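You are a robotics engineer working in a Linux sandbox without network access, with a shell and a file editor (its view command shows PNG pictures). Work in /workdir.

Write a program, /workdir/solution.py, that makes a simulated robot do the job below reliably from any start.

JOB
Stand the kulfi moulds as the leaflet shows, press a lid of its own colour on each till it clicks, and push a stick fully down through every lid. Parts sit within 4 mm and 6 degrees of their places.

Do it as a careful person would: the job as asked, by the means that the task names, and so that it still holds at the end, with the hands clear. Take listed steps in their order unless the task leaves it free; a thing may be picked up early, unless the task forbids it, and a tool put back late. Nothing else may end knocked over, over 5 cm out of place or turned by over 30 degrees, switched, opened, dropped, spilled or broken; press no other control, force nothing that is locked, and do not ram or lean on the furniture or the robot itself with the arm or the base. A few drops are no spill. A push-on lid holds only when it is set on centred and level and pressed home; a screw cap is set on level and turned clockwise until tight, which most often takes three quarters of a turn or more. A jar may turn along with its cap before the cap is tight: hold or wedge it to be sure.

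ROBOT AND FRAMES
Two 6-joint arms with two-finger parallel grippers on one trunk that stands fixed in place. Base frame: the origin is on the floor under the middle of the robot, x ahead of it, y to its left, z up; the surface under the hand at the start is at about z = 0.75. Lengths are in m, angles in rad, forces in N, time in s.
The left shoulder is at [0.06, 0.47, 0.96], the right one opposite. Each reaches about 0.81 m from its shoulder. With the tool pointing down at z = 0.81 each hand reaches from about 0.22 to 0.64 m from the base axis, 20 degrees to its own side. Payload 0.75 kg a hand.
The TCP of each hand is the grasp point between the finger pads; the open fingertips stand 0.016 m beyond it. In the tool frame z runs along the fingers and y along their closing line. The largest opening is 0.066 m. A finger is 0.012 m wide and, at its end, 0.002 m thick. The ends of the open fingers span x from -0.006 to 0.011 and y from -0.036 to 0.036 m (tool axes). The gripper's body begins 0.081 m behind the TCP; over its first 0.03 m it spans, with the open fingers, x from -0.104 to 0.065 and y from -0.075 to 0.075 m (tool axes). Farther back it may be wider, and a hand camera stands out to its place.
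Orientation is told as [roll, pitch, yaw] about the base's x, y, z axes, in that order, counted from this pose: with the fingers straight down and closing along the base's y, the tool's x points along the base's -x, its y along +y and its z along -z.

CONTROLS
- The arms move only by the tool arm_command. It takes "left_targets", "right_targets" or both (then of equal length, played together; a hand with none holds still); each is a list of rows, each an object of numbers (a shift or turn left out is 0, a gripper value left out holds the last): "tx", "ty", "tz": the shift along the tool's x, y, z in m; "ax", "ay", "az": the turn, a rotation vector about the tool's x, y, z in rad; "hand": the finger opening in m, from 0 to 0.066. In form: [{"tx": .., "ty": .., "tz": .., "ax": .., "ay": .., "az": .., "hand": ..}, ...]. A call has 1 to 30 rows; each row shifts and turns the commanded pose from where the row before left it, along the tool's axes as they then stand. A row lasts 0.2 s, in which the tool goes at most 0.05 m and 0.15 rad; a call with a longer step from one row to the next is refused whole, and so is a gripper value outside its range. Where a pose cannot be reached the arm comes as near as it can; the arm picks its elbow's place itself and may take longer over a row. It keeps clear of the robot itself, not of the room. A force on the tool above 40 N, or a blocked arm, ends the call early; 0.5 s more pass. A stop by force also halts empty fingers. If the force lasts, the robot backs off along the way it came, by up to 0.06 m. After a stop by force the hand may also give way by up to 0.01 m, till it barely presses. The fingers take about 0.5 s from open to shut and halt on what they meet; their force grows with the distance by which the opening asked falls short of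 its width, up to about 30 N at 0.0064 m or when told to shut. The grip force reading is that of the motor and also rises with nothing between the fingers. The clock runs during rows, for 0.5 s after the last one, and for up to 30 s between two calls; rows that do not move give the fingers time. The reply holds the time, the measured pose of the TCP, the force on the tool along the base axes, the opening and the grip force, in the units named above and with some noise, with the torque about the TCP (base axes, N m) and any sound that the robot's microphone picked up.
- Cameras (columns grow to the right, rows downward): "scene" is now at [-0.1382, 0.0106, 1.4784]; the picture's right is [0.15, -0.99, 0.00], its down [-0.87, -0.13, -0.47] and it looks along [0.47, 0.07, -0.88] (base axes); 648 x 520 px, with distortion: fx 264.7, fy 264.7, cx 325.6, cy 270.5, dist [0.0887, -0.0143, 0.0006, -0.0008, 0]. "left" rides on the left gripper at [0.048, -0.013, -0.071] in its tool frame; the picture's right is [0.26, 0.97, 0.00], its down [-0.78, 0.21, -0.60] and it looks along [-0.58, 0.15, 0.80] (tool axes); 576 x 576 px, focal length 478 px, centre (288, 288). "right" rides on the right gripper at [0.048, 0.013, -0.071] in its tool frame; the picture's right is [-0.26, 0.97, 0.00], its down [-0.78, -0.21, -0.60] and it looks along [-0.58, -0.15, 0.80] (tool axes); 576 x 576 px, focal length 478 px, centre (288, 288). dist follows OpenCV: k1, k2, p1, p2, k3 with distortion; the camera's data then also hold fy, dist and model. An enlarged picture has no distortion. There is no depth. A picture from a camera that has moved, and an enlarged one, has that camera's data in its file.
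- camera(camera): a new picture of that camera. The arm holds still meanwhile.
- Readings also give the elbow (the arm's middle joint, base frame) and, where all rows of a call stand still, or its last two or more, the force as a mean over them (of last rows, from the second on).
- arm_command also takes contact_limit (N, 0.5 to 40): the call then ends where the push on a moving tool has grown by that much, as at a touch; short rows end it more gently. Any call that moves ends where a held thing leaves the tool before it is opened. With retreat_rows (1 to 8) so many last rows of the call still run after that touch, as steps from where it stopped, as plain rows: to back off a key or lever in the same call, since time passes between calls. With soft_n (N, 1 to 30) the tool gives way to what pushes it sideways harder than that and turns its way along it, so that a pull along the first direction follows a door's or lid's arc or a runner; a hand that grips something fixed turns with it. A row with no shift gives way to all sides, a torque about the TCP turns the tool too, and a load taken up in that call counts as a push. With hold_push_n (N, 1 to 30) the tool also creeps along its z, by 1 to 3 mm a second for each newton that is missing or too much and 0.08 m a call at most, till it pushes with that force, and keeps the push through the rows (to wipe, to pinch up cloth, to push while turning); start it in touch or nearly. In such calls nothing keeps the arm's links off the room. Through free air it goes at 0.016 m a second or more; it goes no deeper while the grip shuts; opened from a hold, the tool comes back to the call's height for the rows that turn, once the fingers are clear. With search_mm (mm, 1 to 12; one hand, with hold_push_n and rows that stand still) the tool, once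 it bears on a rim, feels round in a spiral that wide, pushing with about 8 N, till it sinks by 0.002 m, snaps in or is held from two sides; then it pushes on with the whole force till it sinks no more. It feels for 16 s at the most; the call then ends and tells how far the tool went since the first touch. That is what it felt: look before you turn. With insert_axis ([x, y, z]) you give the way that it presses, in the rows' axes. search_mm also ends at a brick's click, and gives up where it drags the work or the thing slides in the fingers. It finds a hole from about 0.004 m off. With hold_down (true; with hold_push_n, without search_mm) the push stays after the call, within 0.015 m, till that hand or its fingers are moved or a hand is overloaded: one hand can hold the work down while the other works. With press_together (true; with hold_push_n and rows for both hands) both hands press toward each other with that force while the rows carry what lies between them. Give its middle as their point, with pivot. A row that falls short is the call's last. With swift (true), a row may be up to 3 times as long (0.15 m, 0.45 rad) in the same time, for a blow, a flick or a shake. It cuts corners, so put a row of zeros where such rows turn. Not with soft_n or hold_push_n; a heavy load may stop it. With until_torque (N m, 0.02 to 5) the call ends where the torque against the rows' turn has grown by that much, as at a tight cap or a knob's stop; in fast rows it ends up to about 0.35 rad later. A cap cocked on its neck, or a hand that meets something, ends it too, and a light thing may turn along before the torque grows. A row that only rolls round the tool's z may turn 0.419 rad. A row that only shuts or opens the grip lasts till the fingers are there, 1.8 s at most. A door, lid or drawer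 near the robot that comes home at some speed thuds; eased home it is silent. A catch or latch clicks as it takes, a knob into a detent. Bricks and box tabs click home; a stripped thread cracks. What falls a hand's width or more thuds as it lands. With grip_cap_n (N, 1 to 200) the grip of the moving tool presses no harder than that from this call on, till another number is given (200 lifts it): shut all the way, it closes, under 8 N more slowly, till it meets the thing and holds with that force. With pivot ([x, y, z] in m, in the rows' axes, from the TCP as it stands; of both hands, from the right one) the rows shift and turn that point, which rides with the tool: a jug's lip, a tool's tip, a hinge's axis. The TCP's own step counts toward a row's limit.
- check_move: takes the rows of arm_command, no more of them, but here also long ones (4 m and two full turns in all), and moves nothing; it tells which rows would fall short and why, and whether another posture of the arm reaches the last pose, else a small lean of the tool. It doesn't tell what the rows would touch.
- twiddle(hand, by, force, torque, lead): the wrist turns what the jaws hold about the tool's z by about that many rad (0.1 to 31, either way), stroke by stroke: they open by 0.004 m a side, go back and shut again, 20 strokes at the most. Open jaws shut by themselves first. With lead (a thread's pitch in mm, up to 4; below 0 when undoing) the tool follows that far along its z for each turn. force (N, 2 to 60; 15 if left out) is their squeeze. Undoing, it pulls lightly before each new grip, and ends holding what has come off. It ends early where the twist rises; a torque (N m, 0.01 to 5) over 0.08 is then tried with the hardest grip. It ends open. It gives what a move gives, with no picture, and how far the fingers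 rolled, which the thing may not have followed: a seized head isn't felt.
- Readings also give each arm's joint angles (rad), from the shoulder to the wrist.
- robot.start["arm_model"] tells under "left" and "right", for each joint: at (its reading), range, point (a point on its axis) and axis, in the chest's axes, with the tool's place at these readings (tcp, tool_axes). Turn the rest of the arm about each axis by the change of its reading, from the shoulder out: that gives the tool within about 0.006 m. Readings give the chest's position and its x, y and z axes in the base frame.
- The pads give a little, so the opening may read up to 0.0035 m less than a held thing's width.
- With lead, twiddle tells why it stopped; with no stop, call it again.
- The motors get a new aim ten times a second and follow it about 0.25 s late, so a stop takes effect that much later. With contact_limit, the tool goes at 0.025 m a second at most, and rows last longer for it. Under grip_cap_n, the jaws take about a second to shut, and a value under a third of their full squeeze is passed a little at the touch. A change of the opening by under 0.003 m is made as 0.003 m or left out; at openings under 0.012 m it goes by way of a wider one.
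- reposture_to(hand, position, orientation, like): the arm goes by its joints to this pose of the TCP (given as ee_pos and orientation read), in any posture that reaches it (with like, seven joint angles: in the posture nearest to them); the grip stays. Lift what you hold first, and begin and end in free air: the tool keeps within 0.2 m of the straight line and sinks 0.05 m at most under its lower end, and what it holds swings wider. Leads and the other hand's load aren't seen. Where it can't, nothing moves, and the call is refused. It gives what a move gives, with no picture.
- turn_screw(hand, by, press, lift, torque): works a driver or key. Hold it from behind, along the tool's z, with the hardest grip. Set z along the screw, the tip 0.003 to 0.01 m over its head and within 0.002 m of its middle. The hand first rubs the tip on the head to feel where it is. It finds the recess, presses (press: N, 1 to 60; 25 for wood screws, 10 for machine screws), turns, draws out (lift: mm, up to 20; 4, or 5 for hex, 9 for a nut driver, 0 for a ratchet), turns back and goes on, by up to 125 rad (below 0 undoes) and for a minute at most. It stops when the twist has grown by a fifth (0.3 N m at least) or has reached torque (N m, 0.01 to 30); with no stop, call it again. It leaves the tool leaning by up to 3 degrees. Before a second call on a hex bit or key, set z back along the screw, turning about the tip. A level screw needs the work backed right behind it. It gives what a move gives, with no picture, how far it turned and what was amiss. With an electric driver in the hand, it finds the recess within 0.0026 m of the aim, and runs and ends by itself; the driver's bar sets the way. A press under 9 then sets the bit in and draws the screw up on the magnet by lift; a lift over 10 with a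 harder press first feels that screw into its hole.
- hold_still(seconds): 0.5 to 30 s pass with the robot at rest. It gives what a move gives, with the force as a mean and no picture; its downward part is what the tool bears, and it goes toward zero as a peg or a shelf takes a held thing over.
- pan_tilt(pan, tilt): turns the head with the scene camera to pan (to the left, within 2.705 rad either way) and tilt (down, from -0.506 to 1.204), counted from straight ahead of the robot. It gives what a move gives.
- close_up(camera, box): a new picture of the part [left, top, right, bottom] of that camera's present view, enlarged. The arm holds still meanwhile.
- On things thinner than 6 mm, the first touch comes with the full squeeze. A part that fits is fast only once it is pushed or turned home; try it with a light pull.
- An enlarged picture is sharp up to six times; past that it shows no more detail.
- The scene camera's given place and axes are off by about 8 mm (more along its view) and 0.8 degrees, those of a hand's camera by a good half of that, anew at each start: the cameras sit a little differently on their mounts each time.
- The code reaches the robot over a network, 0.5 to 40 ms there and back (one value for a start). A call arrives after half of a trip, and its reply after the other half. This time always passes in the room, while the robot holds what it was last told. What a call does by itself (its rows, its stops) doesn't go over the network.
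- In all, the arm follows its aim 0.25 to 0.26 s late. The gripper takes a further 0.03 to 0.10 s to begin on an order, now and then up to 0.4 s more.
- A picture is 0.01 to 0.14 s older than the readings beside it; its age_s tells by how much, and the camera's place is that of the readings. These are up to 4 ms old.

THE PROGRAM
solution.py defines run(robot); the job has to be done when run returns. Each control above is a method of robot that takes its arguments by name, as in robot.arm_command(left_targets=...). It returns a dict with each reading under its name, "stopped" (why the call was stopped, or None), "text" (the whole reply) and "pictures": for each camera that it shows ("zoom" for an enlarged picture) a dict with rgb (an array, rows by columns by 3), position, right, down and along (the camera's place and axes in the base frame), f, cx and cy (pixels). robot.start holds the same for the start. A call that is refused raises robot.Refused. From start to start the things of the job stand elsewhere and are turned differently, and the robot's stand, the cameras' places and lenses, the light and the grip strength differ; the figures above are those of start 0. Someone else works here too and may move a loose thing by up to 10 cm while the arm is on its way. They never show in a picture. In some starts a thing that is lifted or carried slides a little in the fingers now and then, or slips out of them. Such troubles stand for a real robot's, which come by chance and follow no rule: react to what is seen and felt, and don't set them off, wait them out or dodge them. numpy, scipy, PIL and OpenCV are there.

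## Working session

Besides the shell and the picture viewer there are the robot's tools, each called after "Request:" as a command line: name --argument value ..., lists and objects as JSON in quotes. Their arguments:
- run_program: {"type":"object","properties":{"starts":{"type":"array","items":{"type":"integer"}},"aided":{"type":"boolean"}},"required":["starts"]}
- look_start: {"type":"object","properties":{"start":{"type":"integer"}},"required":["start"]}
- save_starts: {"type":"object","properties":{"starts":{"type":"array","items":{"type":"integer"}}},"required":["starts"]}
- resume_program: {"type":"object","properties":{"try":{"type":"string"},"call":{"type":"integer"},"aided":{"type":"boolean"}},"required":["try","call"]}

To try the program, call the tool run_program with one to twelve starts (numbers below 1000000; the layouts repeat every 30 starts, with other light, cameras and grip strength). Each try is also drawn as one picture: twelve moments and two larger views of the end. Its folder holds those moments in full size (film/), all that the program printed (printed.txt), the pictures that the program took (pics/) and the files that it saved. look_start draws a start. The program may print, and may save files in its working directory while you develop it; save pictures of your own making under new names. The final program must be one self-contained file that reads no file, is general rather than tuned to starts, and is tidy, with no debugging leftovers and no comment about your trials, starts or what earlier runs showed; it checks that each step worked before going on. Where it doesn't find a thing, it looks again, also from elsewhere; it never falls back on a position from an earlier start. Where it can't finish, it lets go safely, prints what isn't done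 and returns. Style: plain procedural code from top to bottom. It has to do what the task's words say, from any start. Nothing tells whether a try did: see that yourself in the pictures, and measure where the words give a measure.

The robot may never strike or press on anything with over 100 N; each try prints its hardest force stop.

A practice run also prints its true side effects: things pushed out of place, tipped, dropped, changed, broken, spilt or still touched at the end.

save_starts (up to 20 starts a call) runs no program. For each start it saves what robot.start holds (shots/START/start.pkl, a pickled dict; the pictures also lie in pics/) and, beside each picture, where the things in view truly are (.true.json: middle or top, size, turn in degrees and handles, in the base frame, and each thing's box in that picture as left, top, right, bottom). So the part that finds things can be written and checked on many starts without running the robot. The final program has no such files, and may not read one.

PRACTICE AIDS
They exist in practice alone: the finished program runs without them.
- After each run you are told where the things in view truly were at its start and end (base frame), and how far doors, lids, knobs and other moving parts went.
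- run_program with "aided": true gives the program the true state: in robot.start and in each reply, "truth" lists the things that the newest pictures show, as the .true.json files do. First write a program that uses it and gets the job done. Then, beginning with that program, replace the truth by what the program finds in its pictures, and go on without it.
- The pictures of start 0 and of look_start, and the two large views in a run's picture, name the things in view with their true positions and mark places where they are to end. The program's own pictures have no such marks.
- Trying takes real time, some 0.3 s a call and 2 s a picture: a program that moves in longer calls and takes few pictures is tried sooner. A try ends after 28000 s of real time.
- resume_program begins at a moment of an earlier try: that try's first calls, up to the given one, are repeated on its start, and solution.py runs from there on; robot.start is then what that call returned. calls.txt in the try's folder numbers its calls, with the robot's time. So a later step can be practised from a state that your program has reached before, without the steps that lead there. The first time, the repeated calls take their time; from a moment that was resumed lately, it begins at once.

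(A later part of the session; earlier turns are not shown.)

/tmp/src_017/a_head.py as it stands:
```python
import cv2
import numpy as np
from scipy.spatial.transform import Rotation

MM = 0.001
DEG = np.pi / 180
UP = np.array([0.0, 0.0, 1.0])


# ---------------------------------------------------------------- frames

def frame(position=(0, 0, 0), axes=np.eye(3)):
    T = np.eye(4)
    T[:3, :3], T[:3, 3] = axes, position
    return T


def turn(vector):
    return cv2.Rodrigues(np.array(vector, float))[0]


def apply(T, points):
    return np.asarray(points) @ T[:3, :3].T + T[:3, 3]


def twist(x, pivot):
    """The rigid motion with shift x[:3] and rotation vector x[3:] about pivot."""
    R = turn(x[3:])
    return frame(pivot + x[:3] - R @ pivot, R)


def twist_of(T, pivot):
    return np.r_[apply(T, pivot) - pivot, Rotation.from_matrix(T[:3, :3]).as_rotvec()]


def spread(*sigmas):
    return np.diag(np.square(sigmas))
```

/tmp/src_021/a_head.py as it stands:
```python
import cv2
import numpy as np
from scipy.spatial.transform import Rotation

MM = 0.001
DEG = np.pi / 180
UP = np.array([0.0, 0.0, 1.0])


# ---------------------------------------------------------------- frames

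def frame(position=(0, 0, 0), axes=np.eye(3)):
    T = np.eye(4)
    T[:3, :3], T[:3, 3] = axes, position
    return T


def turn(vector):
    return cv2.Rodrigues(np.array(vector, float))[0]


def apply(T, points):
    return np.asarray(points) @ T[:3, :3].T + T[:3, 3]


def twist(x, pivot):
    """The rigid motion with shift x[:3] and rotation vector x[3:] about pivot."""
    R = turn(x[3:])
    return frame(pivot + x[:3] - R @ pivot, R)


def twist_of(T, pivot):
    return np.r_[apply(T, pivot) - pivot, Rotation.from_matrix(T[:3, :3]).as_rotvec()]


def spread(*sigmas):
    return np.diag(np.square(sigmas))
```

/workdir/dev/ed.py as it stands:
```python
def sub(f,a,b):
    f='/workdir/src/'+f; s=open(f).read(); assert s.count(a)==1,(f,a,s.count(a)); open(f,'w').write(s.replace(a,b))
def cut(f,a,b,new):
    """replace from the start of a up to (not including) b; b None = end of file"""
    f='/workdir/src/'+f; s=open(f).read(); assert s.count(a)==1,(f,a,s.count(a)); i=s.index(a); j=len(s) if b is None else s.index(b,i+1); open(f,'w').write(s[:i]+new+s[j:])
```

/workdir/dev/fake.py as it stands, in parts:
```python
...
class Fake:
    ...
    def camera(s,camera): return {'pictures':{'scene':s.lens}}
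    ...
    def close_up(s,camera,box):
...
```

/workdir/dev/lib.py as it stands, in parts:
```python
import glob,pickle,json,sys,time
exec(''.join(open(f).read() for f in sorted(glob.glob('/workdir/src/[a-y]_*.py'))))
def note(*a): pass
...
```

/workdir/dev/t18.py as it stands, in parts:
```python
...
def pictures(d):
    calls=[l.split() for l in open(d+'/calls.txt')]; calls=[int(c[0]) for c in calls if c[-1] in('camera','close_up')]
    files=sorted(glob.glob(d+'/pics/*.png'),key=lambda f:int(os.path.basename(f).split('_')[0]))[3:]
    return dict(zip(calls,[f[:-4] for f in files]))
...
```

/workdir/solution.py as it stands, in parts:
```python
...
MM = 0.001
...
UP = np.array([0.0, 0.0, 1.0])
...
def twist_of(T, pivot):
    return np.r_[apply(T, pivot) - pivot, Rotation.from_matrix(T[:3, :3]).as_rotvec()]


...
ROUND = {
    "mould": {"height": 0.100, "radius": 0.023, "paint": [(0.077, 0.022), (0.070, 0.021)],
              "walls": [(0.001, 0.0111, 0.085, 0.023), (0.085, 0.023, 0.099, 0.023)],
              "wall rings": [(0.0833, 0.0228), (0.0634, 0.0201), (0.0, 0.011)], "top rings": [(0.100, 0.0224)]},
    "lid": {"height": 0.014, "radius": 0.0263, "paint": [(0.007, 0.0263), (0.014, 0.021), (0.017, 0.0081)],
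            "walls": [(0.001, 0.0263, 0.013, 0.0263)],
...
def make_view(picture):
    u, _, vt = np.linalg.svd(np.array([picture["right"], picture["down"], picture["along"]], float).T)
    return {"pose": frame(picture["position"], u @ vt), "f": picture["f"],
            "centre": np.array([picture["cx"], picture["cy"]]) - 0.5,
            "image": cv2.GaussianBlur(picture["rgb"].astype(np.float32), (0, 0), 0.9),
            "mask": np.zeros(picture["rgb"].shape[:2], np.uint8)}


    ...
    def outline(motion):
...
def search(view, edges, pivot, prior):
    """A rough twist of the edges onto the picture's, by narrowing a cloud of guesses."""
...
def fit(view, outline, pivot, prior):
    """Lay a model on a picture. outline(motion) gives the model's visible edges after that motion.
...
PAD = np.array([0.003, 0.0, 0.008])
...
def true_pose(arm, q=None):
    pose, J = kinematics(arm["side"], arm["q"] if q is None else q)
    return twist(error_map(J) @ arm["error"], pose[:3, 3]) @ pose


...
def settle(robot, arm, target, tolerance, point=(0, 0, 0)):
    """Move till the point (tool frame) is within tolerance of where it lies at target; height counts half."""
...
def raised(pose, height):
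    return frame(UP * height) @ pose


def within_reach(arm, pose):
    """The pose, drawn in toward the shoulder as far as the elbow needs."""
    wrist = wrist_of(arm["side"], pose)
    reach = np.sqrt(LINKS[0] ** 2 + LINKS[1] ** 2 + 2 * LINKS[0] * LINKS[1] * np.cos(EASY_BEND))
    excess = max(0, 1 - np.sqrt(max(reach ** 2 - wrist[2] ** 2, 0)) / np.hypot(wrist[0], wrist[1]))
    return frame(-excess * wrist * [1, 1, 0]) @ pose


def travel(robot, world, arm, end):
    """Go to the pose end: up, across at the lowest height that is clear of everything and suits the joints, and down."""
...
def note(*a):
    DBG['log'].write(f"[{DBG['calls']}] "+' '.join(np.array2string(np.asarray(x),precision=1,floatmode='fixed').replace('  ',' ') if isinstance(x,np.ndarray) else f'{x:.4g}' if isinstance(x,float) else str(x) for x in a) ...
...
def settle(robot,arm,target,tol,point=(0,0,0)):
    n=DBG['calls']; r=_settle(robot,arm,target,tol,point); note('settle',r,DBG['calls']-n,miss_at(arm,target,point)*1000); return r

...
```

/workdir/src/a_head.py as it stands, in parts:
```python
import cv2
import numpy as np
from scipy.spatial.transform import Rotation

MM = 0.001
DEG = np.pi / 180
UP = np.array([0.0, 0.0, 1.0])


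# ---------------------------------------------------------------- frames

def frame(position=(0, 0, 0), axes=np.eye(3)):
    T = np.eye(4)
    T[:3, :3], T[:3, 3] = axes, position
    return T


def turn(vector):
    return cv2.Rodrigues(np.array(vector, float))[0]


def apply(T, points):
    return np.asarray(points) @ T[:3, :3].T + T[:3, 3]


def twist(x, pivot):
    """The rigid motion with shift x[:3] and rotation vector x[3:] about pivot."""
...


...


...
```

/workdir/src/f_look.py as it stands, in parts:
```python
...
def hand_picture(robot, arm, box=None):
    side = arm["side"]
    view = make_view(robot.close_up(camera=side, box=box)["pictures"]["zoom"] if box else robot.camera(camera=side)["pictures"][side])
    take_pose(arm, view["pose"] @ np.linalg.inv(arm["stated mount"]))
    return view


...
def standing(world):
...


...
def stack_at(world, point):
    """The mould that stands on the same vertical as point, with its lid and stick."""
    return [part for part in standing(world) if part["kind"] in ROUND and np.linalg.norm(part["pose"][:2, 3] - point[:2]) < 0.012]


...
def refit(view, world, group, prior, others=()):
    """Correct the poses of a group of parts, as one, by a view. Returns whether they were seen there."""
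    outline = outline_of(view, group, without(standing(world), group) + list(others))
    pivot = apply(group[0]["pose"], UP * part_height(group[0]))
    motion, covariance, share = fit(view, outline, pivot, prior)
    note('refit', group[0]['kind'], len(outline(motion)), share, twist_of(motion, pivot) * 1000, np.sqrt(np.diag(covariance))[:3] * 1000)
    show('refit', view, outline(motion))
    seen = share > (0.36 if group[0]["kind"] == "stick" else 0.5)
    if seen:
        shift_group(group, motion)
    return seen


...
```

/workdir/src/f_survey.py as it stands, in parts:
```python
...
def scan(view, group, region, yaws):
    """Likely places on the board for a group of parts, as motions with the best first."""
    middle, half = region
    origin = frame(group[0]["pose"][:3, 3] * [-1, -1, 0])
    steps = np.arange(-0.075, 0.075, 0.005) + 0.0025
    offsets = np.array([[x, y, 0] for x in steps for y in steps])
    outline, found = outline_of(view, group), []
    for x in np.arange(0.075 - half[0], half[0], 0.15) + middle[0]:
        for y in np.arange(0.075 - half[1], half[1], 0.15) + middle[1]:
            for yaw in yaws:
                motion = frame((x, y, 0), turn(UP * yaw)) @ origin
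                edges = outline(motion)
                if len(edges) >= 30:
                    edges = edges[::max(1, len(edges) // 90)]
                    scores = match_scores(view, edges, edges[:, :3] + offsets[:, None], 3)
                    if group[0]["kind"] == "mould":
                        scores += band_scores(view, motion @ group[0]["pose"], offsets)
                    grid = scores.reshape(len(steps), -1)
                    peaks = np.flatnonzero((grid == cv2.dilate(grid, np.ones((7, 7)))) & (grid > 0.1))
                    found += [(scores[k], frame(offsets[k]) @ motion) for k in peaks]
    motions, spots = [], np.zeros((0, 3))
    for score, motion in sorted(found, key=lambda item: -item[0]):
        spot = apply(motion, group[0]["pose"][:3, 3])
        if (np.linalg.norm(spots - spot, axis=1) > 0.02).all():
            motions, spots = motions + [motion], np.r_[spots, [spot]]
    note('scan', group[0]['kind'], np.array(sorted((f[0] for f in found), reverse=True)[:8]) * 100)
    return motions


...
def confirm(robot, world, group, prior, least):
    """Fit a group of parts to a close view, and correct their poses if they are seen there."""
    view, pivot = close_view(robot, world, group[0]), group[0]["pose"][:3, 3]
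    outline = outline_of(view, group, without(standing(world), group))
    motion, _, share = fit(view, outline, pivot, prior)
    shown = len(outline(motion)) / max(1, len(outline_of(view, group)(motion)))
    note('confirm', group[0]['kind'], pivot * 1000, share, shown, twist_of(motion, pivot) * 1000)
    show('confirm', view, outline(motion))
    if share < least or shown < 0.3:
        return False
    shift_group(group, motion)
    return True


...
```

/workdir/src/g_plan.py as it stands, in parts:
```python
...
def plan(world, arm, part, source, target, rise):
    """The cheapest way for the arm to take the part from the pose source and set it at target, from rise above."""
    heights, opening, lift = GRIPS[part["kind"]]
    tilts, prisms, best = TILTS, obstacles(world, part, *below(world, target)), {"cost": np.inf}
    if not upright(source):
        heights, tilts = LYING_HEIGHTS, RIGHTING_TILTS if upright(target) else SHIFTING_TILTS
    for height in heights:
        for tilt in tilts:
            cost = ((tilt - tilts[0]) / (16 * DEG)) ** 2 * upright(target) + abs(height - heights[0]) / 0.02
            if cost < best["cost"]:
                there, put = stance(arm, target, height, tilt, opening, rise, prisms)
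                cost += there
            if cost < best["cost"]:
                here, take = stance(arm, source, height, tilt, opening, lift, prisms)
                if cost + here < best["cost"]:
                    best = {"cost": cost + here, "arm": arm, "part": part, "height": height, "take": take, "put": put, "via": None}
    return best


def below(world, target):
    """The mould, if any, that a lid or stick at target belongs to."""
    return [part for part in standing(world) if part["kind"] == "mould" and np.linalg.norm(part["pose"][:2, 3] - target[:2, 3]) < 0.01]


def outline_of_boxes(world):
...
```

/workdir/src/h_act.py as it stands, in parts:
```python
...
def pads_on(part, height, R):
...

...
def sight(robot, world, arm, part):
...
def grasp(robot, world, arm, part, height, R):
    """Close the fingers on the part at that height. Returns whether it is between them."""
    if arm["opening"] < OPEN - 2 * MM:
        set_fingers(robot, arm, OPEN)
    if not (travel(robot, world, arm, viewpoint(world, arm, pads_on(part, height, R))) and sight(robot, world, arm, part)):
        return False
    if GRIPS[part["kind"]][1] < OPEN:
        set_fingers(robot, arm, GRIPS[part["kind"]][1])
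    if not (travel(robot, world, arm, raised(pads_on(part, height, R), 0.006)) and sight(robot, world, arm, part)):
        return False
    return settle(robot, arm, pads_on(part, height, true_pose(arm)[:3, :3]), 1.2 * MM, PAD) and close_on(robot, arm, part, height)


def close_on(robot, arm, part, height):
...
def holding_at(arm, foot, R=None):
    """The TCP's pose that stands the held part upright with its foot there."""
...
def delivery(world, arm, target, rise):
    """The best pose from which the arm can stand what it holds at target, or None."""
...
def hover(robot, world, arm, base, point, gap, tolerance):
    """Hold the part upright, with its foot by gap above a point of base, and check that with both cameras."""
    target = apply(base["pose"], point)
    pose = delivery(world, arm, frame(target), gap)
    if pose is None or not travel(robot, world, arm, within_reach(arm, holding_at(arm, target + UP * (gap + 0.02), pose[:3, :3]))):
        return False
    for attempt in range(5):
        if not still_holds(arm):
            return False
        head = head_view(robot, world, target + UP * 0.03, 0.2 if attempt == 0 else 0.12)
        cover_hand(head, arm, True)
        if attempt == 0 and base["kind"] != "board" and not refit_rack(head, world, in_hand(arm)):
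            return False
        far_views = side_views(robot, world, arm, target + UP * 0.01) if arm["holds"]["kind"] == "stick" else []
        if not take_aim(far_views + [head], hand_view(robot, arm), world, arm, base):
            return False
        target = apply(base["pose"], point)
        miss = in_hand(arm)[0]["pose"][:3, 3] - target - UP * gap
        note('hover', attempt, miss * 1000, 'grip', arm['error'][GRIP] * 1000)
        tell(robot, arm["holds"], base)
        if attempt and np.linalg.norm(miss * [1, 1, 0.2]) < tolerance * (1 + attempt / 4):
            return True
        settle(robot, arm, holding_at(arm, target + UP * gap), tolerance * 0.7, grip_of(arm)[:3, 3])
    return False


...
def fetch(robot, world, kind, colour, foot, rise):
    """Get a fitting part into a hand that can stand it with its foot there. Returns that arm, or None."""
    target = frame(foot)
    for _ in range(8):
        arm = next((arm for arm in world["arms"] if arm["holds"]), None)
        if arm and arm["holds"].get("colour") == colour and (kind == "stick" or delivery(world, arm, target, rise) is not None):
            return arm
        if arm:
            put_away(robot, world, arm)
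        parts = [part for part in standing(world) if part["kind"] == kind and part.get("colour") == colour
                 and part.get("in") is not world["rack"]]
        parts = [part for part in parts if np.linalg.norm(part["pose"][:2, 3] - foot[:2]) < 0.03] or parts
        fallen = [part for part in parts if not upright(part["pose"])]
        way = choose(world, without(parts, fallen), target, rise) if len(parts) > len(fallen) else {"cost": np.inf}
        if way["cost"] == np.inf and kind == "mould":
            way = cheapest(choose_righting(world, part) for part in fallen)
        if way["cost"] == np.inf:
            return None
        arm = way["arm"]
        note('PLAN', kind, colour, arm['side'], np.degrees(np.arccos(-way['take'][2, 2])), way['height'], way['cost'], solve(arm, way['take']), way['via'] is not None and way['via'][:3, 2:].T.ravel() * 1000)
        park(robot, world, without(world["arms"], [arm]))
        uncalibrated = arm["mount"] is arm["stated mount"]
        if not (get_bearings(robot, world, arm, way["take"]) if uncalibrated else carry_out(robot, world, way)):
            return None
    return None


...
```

View /workdir/pics/m1.png

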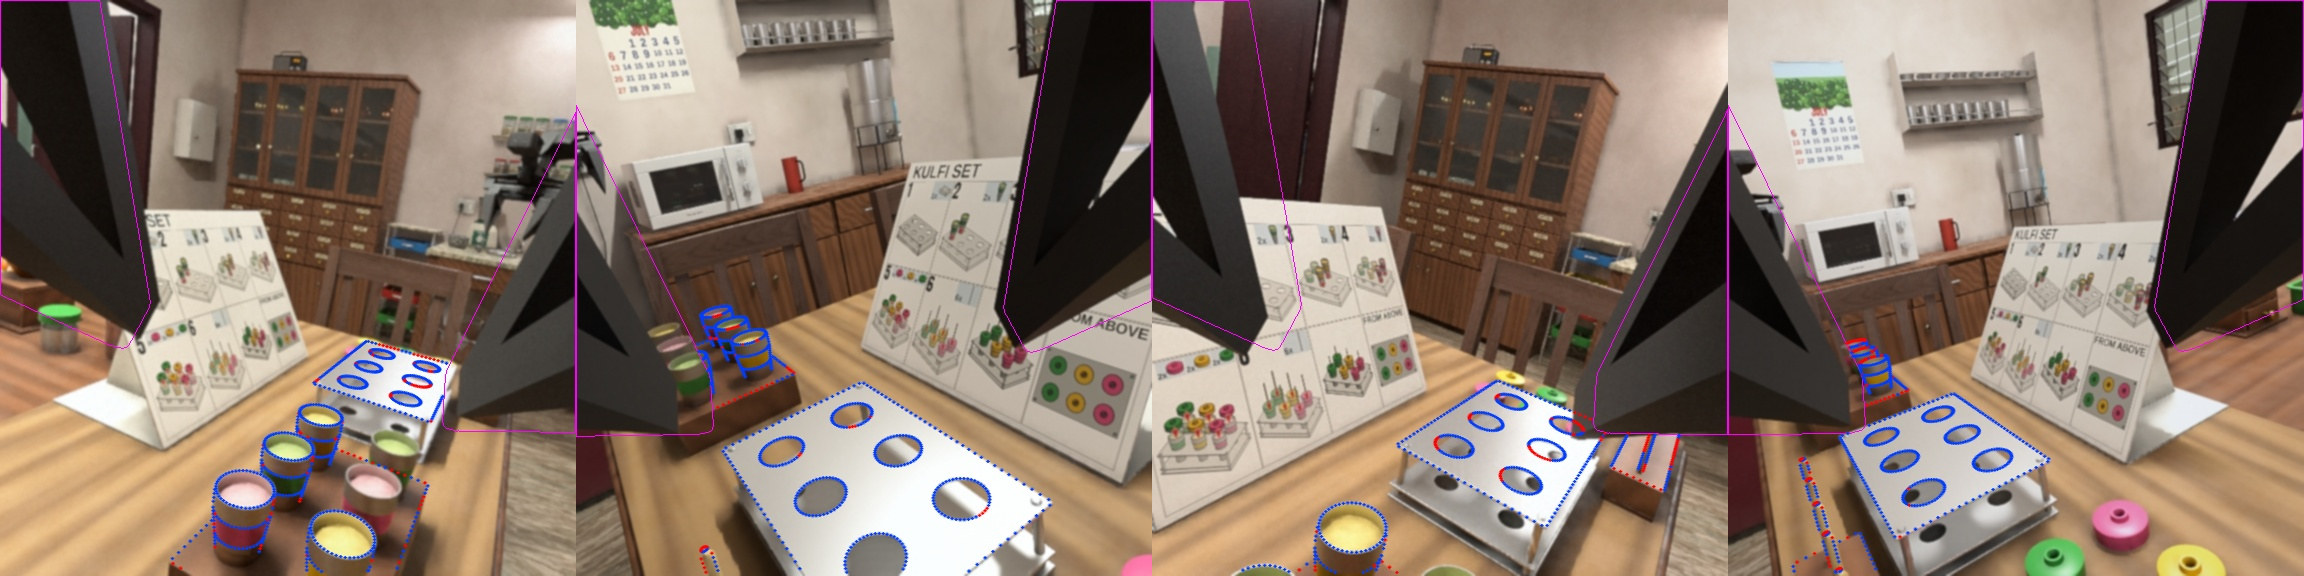

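```bash
cd /workdir && cat > final.sh <<'E'
#!/bin/bash
# builds the clean solution.py (no hooks)
python3 - <<'P'
import glob,re,ast
src=''.join(open(f).read() for f in sorted(glob.glob('/workdir/src/[a-y]_*.py')))
out=[l for l in src.split('\n') if not re.match(r"\s*(note|show|tell)\(|\s*robot = Spy\(robot\)",l)]
txt=re.sub(r'\n{4,}','\n\n\n','\n'.join(out))
txt=re.sub(r'(?<=\S)\n\n(# -{20})',r'\n\n\n\1',txt)
ast.parse(txt); open('/workdir/solution.py','w').write(txt)
assert not re.search(r'\b(note|show|tell|Spy|checkpoint|truth)\(',txt)
print(len(txt.split('\n')),'lines, longest',max(map(len,txt.split('\n'))))
P
E
chmod +x final.sh; cd dev; python3 - <<'E'
from ed import *
sub('a_head.py','import cv2\n','''"""Stand six kulfi moulds in the rack as the leaflet shows, click a lid on each, and push a stick through every lid.

Things are found by laying models of their edges on the pictures. The arms are soft and their readings are off, so each
arm keeps an estimate of its own errors, which every look corrects. Each step is checked; after one that went wrong, the
hands draw back, the table is surveyed anew and the step is tried again.
"""
import cv2
''')
E
cd ..; ./final.sh; python3 - <<'E'
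import ast,re
src=open('/workdir/solution.py').read(); t=ast.parse(src)
names=[n.name for n in t.body if isinstance(n,ast.FunctionDef)]+[x.id for n in t.body if isinstance(n,ast.Assign) for tt in n.targets for x in ast.walk(tt) if isinstance(x,ast.Name)]
print('unused globals',[n for n in names if len(re.findall(r'\b'+n+r'\b',src))<2])
for f in t.body:
    if isinstance(f,ast.FunctionDef):
        st={x.id for x in ast.walk(f) if isinstance(x,ast.Name) and isinstance(x.ctx,ast.Store)}|{a.arg for a in f.args.args}
        ld={x.id for x in ast.walk(f) if isinstance(x,ast.Name) and isinstance(x.ctx,ast.Load)}
        import builtins
        inner={a.arg for x in ast.walk(f) if isinstance(x,(ast.Lambda,ast.FunctionDef)) for a in x.args.args}|{x.name for x in ast.walk(f) if isinstance(x,ast.FunctionDef)}|{x.name for x in ast.walk(f) if isinstance(x,ast.ExceptHandler)}
        u=st-ld-{'_'}; m=ld-st-inner-set(names)-set(dir(builtins))-{'np','cv2','Rotation'}
        if u or m: print(f.name,'unused',u,'undefined',m)
print([ (k+1,len(l)) for k,l in enumerate(src.split('\n')) if len(l)>128])
E
```

```text
1595 lines, longest 135
unused globals ['run']
spread unused set() undefined {'sigmas'}
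obstacles unused set() undefined {'apart'}
refit unused {'covariance'} undefined set()
scan unused {'score'} undefined set()
[(694, 134), (740, 130), (1112, 131), (1118, 135), (1235, 130), (1301, 131)]
```

```bash
cd /workdir && for n in 694 740 1112 1118 1235 1301; do sed -n ${n}p solution.py; done; cd dev; python3 - <<'E'
from ed import *
sub('h_act.py','''        if arm and arm["holds"].get("colour") == colour and (kind == "stick" or delivery(world, arm, target, rise) is not None):
''','''        if arm and (arm["holds"]["kind"], arm["holds"].get("colour")) == (kind, colour) \\
                and (kind == "stick" or delivery(world, arm, target, rise) is not None):
''')
sub('f_look.py','''    side = arm["side"]
    view = make_view(robot.close_up(camera=side, box=box)["pictures"]["zoom"] if box else robot.camera(camera=side)["pictures"][side])
''','''    reply = robot.close_up(camera=arm["side"], box=box) if box else robot.camera(camera=arm["side"])
    view = make_view(reply["pictures"]["zoom" if box else arm["side"]])
''')
sub('f_look.py','''    return [part for part in standing(world) if part["kind"] in ROUND and np.linalg.norm(part["pose"][:2, 3] - point[:2]) < 0.012]
''','''    return [part for part in standing(world)
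            if part["kind"] in ROUND and np.linalg.norm(part["pose"][:2, 3] - point[:2]) < 0.012]
''')
sub('f_look.py','''    motion, covariance, share = fit(view, outline, pivot, prior)
    note('refit', group[0]['kind'], len(outline(motion)), share, twist_of(motion, pivot) * 1000, np.sqrt(np.diag(covariance))[:3] * 1000)''','''    motion, _, share = fit(view, outline, pivot, prior)
    note('refit', group[0]['kind'], len(outline(motion)), share, twist_of(motion, pivot) * 1000)''')
sub('f_survey.py','for score, motion in sorted(found','for _, motion in sorted(found')
sub('g_plan.py','''                    best = {"cost": cost + here, "arm": arm, "part": part, "height": height, "take": take, "put": put, "via": None}
''','''                    best = {"cost": cost + here, "arm": arm, "part": part, "height": height,
                            "take": take, "put": put, "via": None}
''')
sub('g_plan.py','''    return [part for part in standing(world) if part["kind"] == "mould" and np.linalg.norm(part["pose"][:2, 3] - target[:2, 3]) < 0.01]
''','''    return [part for part in stack_at(world, target[:3, 3]) if part["kind"] == "mould"]
''')
sub('h_act.py','''    if not (travel(robot, world, arm, raised(pads_on(part, height, R), 0.006)) and sight(robot, world, arm, part)):
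        return False
    return settle(robot, arm, pads_on(part, height, true_pose(arm)[:3, :3]), 1.2 * MM, PAD) and close_on(robot, arm, part, height)
''','''    if not (travel(robot, world, arm, raised(pads_on(part, height, R), 0.006)) and sight(robot, world, arm, part)):
        return False
    pose = pads_on(part, height, true_pose(arm)[:3, :3])
    return settle(robot, arm, pose, 1.2 * MM, PAD) and close_on(robot, arm, part, height)
''')
sub('h_act.py','''    if pose is None or not travel(robot, world, arm, within_reach(arm, holding_at(arm, target + UP * (gap + 0.02), pose[:3, :3]))):
''','''    above = target + UP * (gap + 0.02)
    if pose is None or not travel(robot, world, arm, within_reach(arm, holding_at(arm, above, pose[:3, :3]))):
''')
E
cd ..; ./final.sh; cp solution.py /tmp/final_v1.py; rm -rf /tmp/src_v1; cp -r src /tmp/src_v1; python3 -c "import solution"; grep -n "#" solution.py | grep -v "^[0-9]*:# ---" | cut -c1-150
```

```text
    view = make_view(robot.close_up(camera=side, box=box)["pictures"]["zoom"] if box else robot.camera(camera=side)["pictures"][side])
    return [part for part in standing(world) if part["kind"] in ROUND and np.linalg.norm(part["pose"][:2, 3] - point[:2]) < 0.012]
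                    best = {"cost": cost + here, "arm": arm, "part": part, "height": height, "take": take, "put": put, "via": None}
    return [part for part in standing(world) if part["kind"] == "mould" and np.linalg.norm(part["pose"][:2, 3] - target[:2, 3]) < 0.01]
    return settle(robot, arm, pads_on(part, height, true_pose(arm)[:3, :3]), 1.2 * MM, PAD) and close_on(robot, arm, part, height)
    if pose is None or not travel(robot, world, arm, within_reach(arm, holding_at(arm, target + UP * (gap + 0.02), pose[:3, :3]))):
1600 lines, longest 127
47:# A part is a dict with its kind and its pose; the origin lies under its middle and z points up.
49:BOARD = 0.759       # datum for all heights; the head's camera and both arms are corrected to it
50:# Round parts: walls as (z0, r0, z1, r1); rings on a wall, on a top face and where the colour shows as (z, r).
62:# Boxes: half length, half width and height.
65:# The rack's holes and the leaflet's discs, in the order of the leaflet's steps: left to right, far before near.
69:# What the blocks hold at first, and where.
72:# How high each part's foot stands above the board when it is home, and the height of the lid's boss.
75:LYING = frame((-0.05, 0, 0.011), turn([0, 82 * DEG, 0]))     # a mould on its side, with its mouth toward x
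155:EDGE_NOISE = 1.5    # pixels
156:BLOOM = 0.8         # pixels by which a round part may look wider or thinner than it is
350:# What is estimated for each arm, with its spread: joint offsets, a shift of the whole arm,
351:# a twist that varies with the posture, and the twist of a held part in the fingers.
666:# How far a part may be from where it is thought to be: on its support, as the hand sees it, and in the fingers.
855:TABLE = (np.array([0.55, 0.0, BOARD]), np.array([0.3, 0.6]))    # middle and half size of the region to search
1087:# For each kind: the heights at which to grip it, the opening to approach with, and how far it must rise to come free.
1090:# A lying mould is gripped at these heights and tilts to stand it up, or at any of the others to move it first.
1094:DETOUR = 8      # the cost of setting a part down on the way, to take it anew
1095:SHELTER = 0.09  # a mould, which can roll, is best set down this far in from the outer things
```

```bash
cd /workdir && diff solution.py /tmp/final_v1.py && wc -l solution.py && ls runs | tail -3 && sed -n 1,80p solution.py
```

```text
1599 solution.py
025_start120
025_start121
025_start128
"""Stand six kulfi moulds in the rack as the leaflet shows, click a lid on each, and push a stick through every lid.

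Things are found by laying models of their edges on the pictures. The arms are soft and their readings are off, so each
arm keeps an estimate of its own errors, which every look corrects. Each step is checked; after one that went wrong, the
hands draw back, the table is surveyed anew and the step is tried again.
"""
import cv2
import numpy as np
from scipy.spatial.transform import Rotation

MM = 0.001
DEG = np.pi / 180
UP = np.array([0.0, 0.0, 1.0])


# ---------------------------------------------------------------- frames

def frame(position=(0, 0, 0), axes=np.eye(3)):
    T = np.eye(4)
    T[:3, :3], T[:3, 3] = axes, position
    return T


def turn(vector):
    return cv2.Rodrigues(np.array(vector, float))[0]


def apply(T, points):
    return np.asarray(points) @ T[:3, :3].T + T[:3, 3]


def twist(x, pivot):
    """The rigid motion with shift x[:3] and rotation vector x[3:] about pivot."""
    R = turn(x[3:])
    return frame(pivot + x[:3] - R @ pivot, R)


def twist_of(T, pivot):
    return np.r_[apply(T, pivot) - pivot, Rotation.from_matrix(T[:3, :3]).as_rotvec()]


def spread(*sigmas):
    return np.diag(np.square(sigmas))


# ---------------------------------------------------------------- the parts
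# A part is a dict with its kind and its pose; the origin lies under its middle and z points up.

BOARD = 0.759       # datum for all heights; the head's camera and both arms are corrected to it
# Round parts: walls as (z0, r0, z1, r1); rings on a wall, on a top face and where the colour shows as (z, r).
ROUND = {
    "mould": {"height": 0.100, "radius": 0.023, "paint": [(0.077, 0.022), (0.070, 0.021)],
              "walls": [(0.001, 0.0111, 0.085, 0.023), (0.085, 0.023, 0.099, 0.023)],
              "wall rings": [(0.0833, 0.0228), (0.0634, 0.0201), (0.0, 0.011)], "top rings": [(0.100, 0.0224)]},
    "lid": {"height": 0.014, "radius": 0.0263, "paint": [(0.007, 0.0263), (0.014, 0.021), (0.017, 0.0081)],
            "walls": [(0.001, 0.0263, 0.013, 0.0263)],
            "wall rings": [(0.0, 0.0263)], "top rings": [(0.014, 0.0263), (0.020, 0.0081), (0.020, 0.0055)]},
    "stick": {"height": 0.135, "radius": 0.00275,
              "walls": [(0.003, 0.00275, 0.132, 0.00275)],
              "wall rings": [(0.0003, 0.0018)] * 3, "top rings": [(0.135, 0.0016)]},
}
# Boxes: half length, half width and height.
BOXES = {"rack": (0.082, 0.125, 0.060), "mould block": (0.075, 0.115, 0.045), "stick block": (0.030, 0.120, 0.041),
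         "leaflet": (0.072, 0.2105, 0.264)}
# The rack's holes and the leaflet's discs, in the order of the leaflet's steps: left to right, far before near.
HOLES = np.array([[x, y, 0] for y in (0.078, 0, -0.078) for x in (0.039, -0.039)])
DISCS = np.array([[x, y, 0] for y in (-0.1228, -0.1514, -0.1800) for x in (0.0787, 0.0501)])
CARD = frame((-0.072, 0, 0), turn([0, -60.6 * DEG, 0]))
# What the blocks hold at first, and where.
SOCKETS = {"mould block": ("mould", [[x, y, 0] for x in (-0.04, 0.04) for y in (-0.075, 0, 0.075)]),
           "stick block": ("stick", [[0, y, 0.006] for y in np.linspace(0.1, -0.1, 6)])}
# How high each part's foot stands above the board when it is home, and the height of the lid's boss.
HOME = {"mould": 0.003, "lid": 0.091, "stick": 0.023}
BOSS = 0.020
LYING = frame((-0.05, 0, 0.011), turn([0, 82 * DEG, 0]))     # a mould on its side, with its mouth toward x


def part_height(part):
    return BOXES[part["kind"]][2] if part["kind"] in BOXES else ROUND[part["kind"]]["height"]
```

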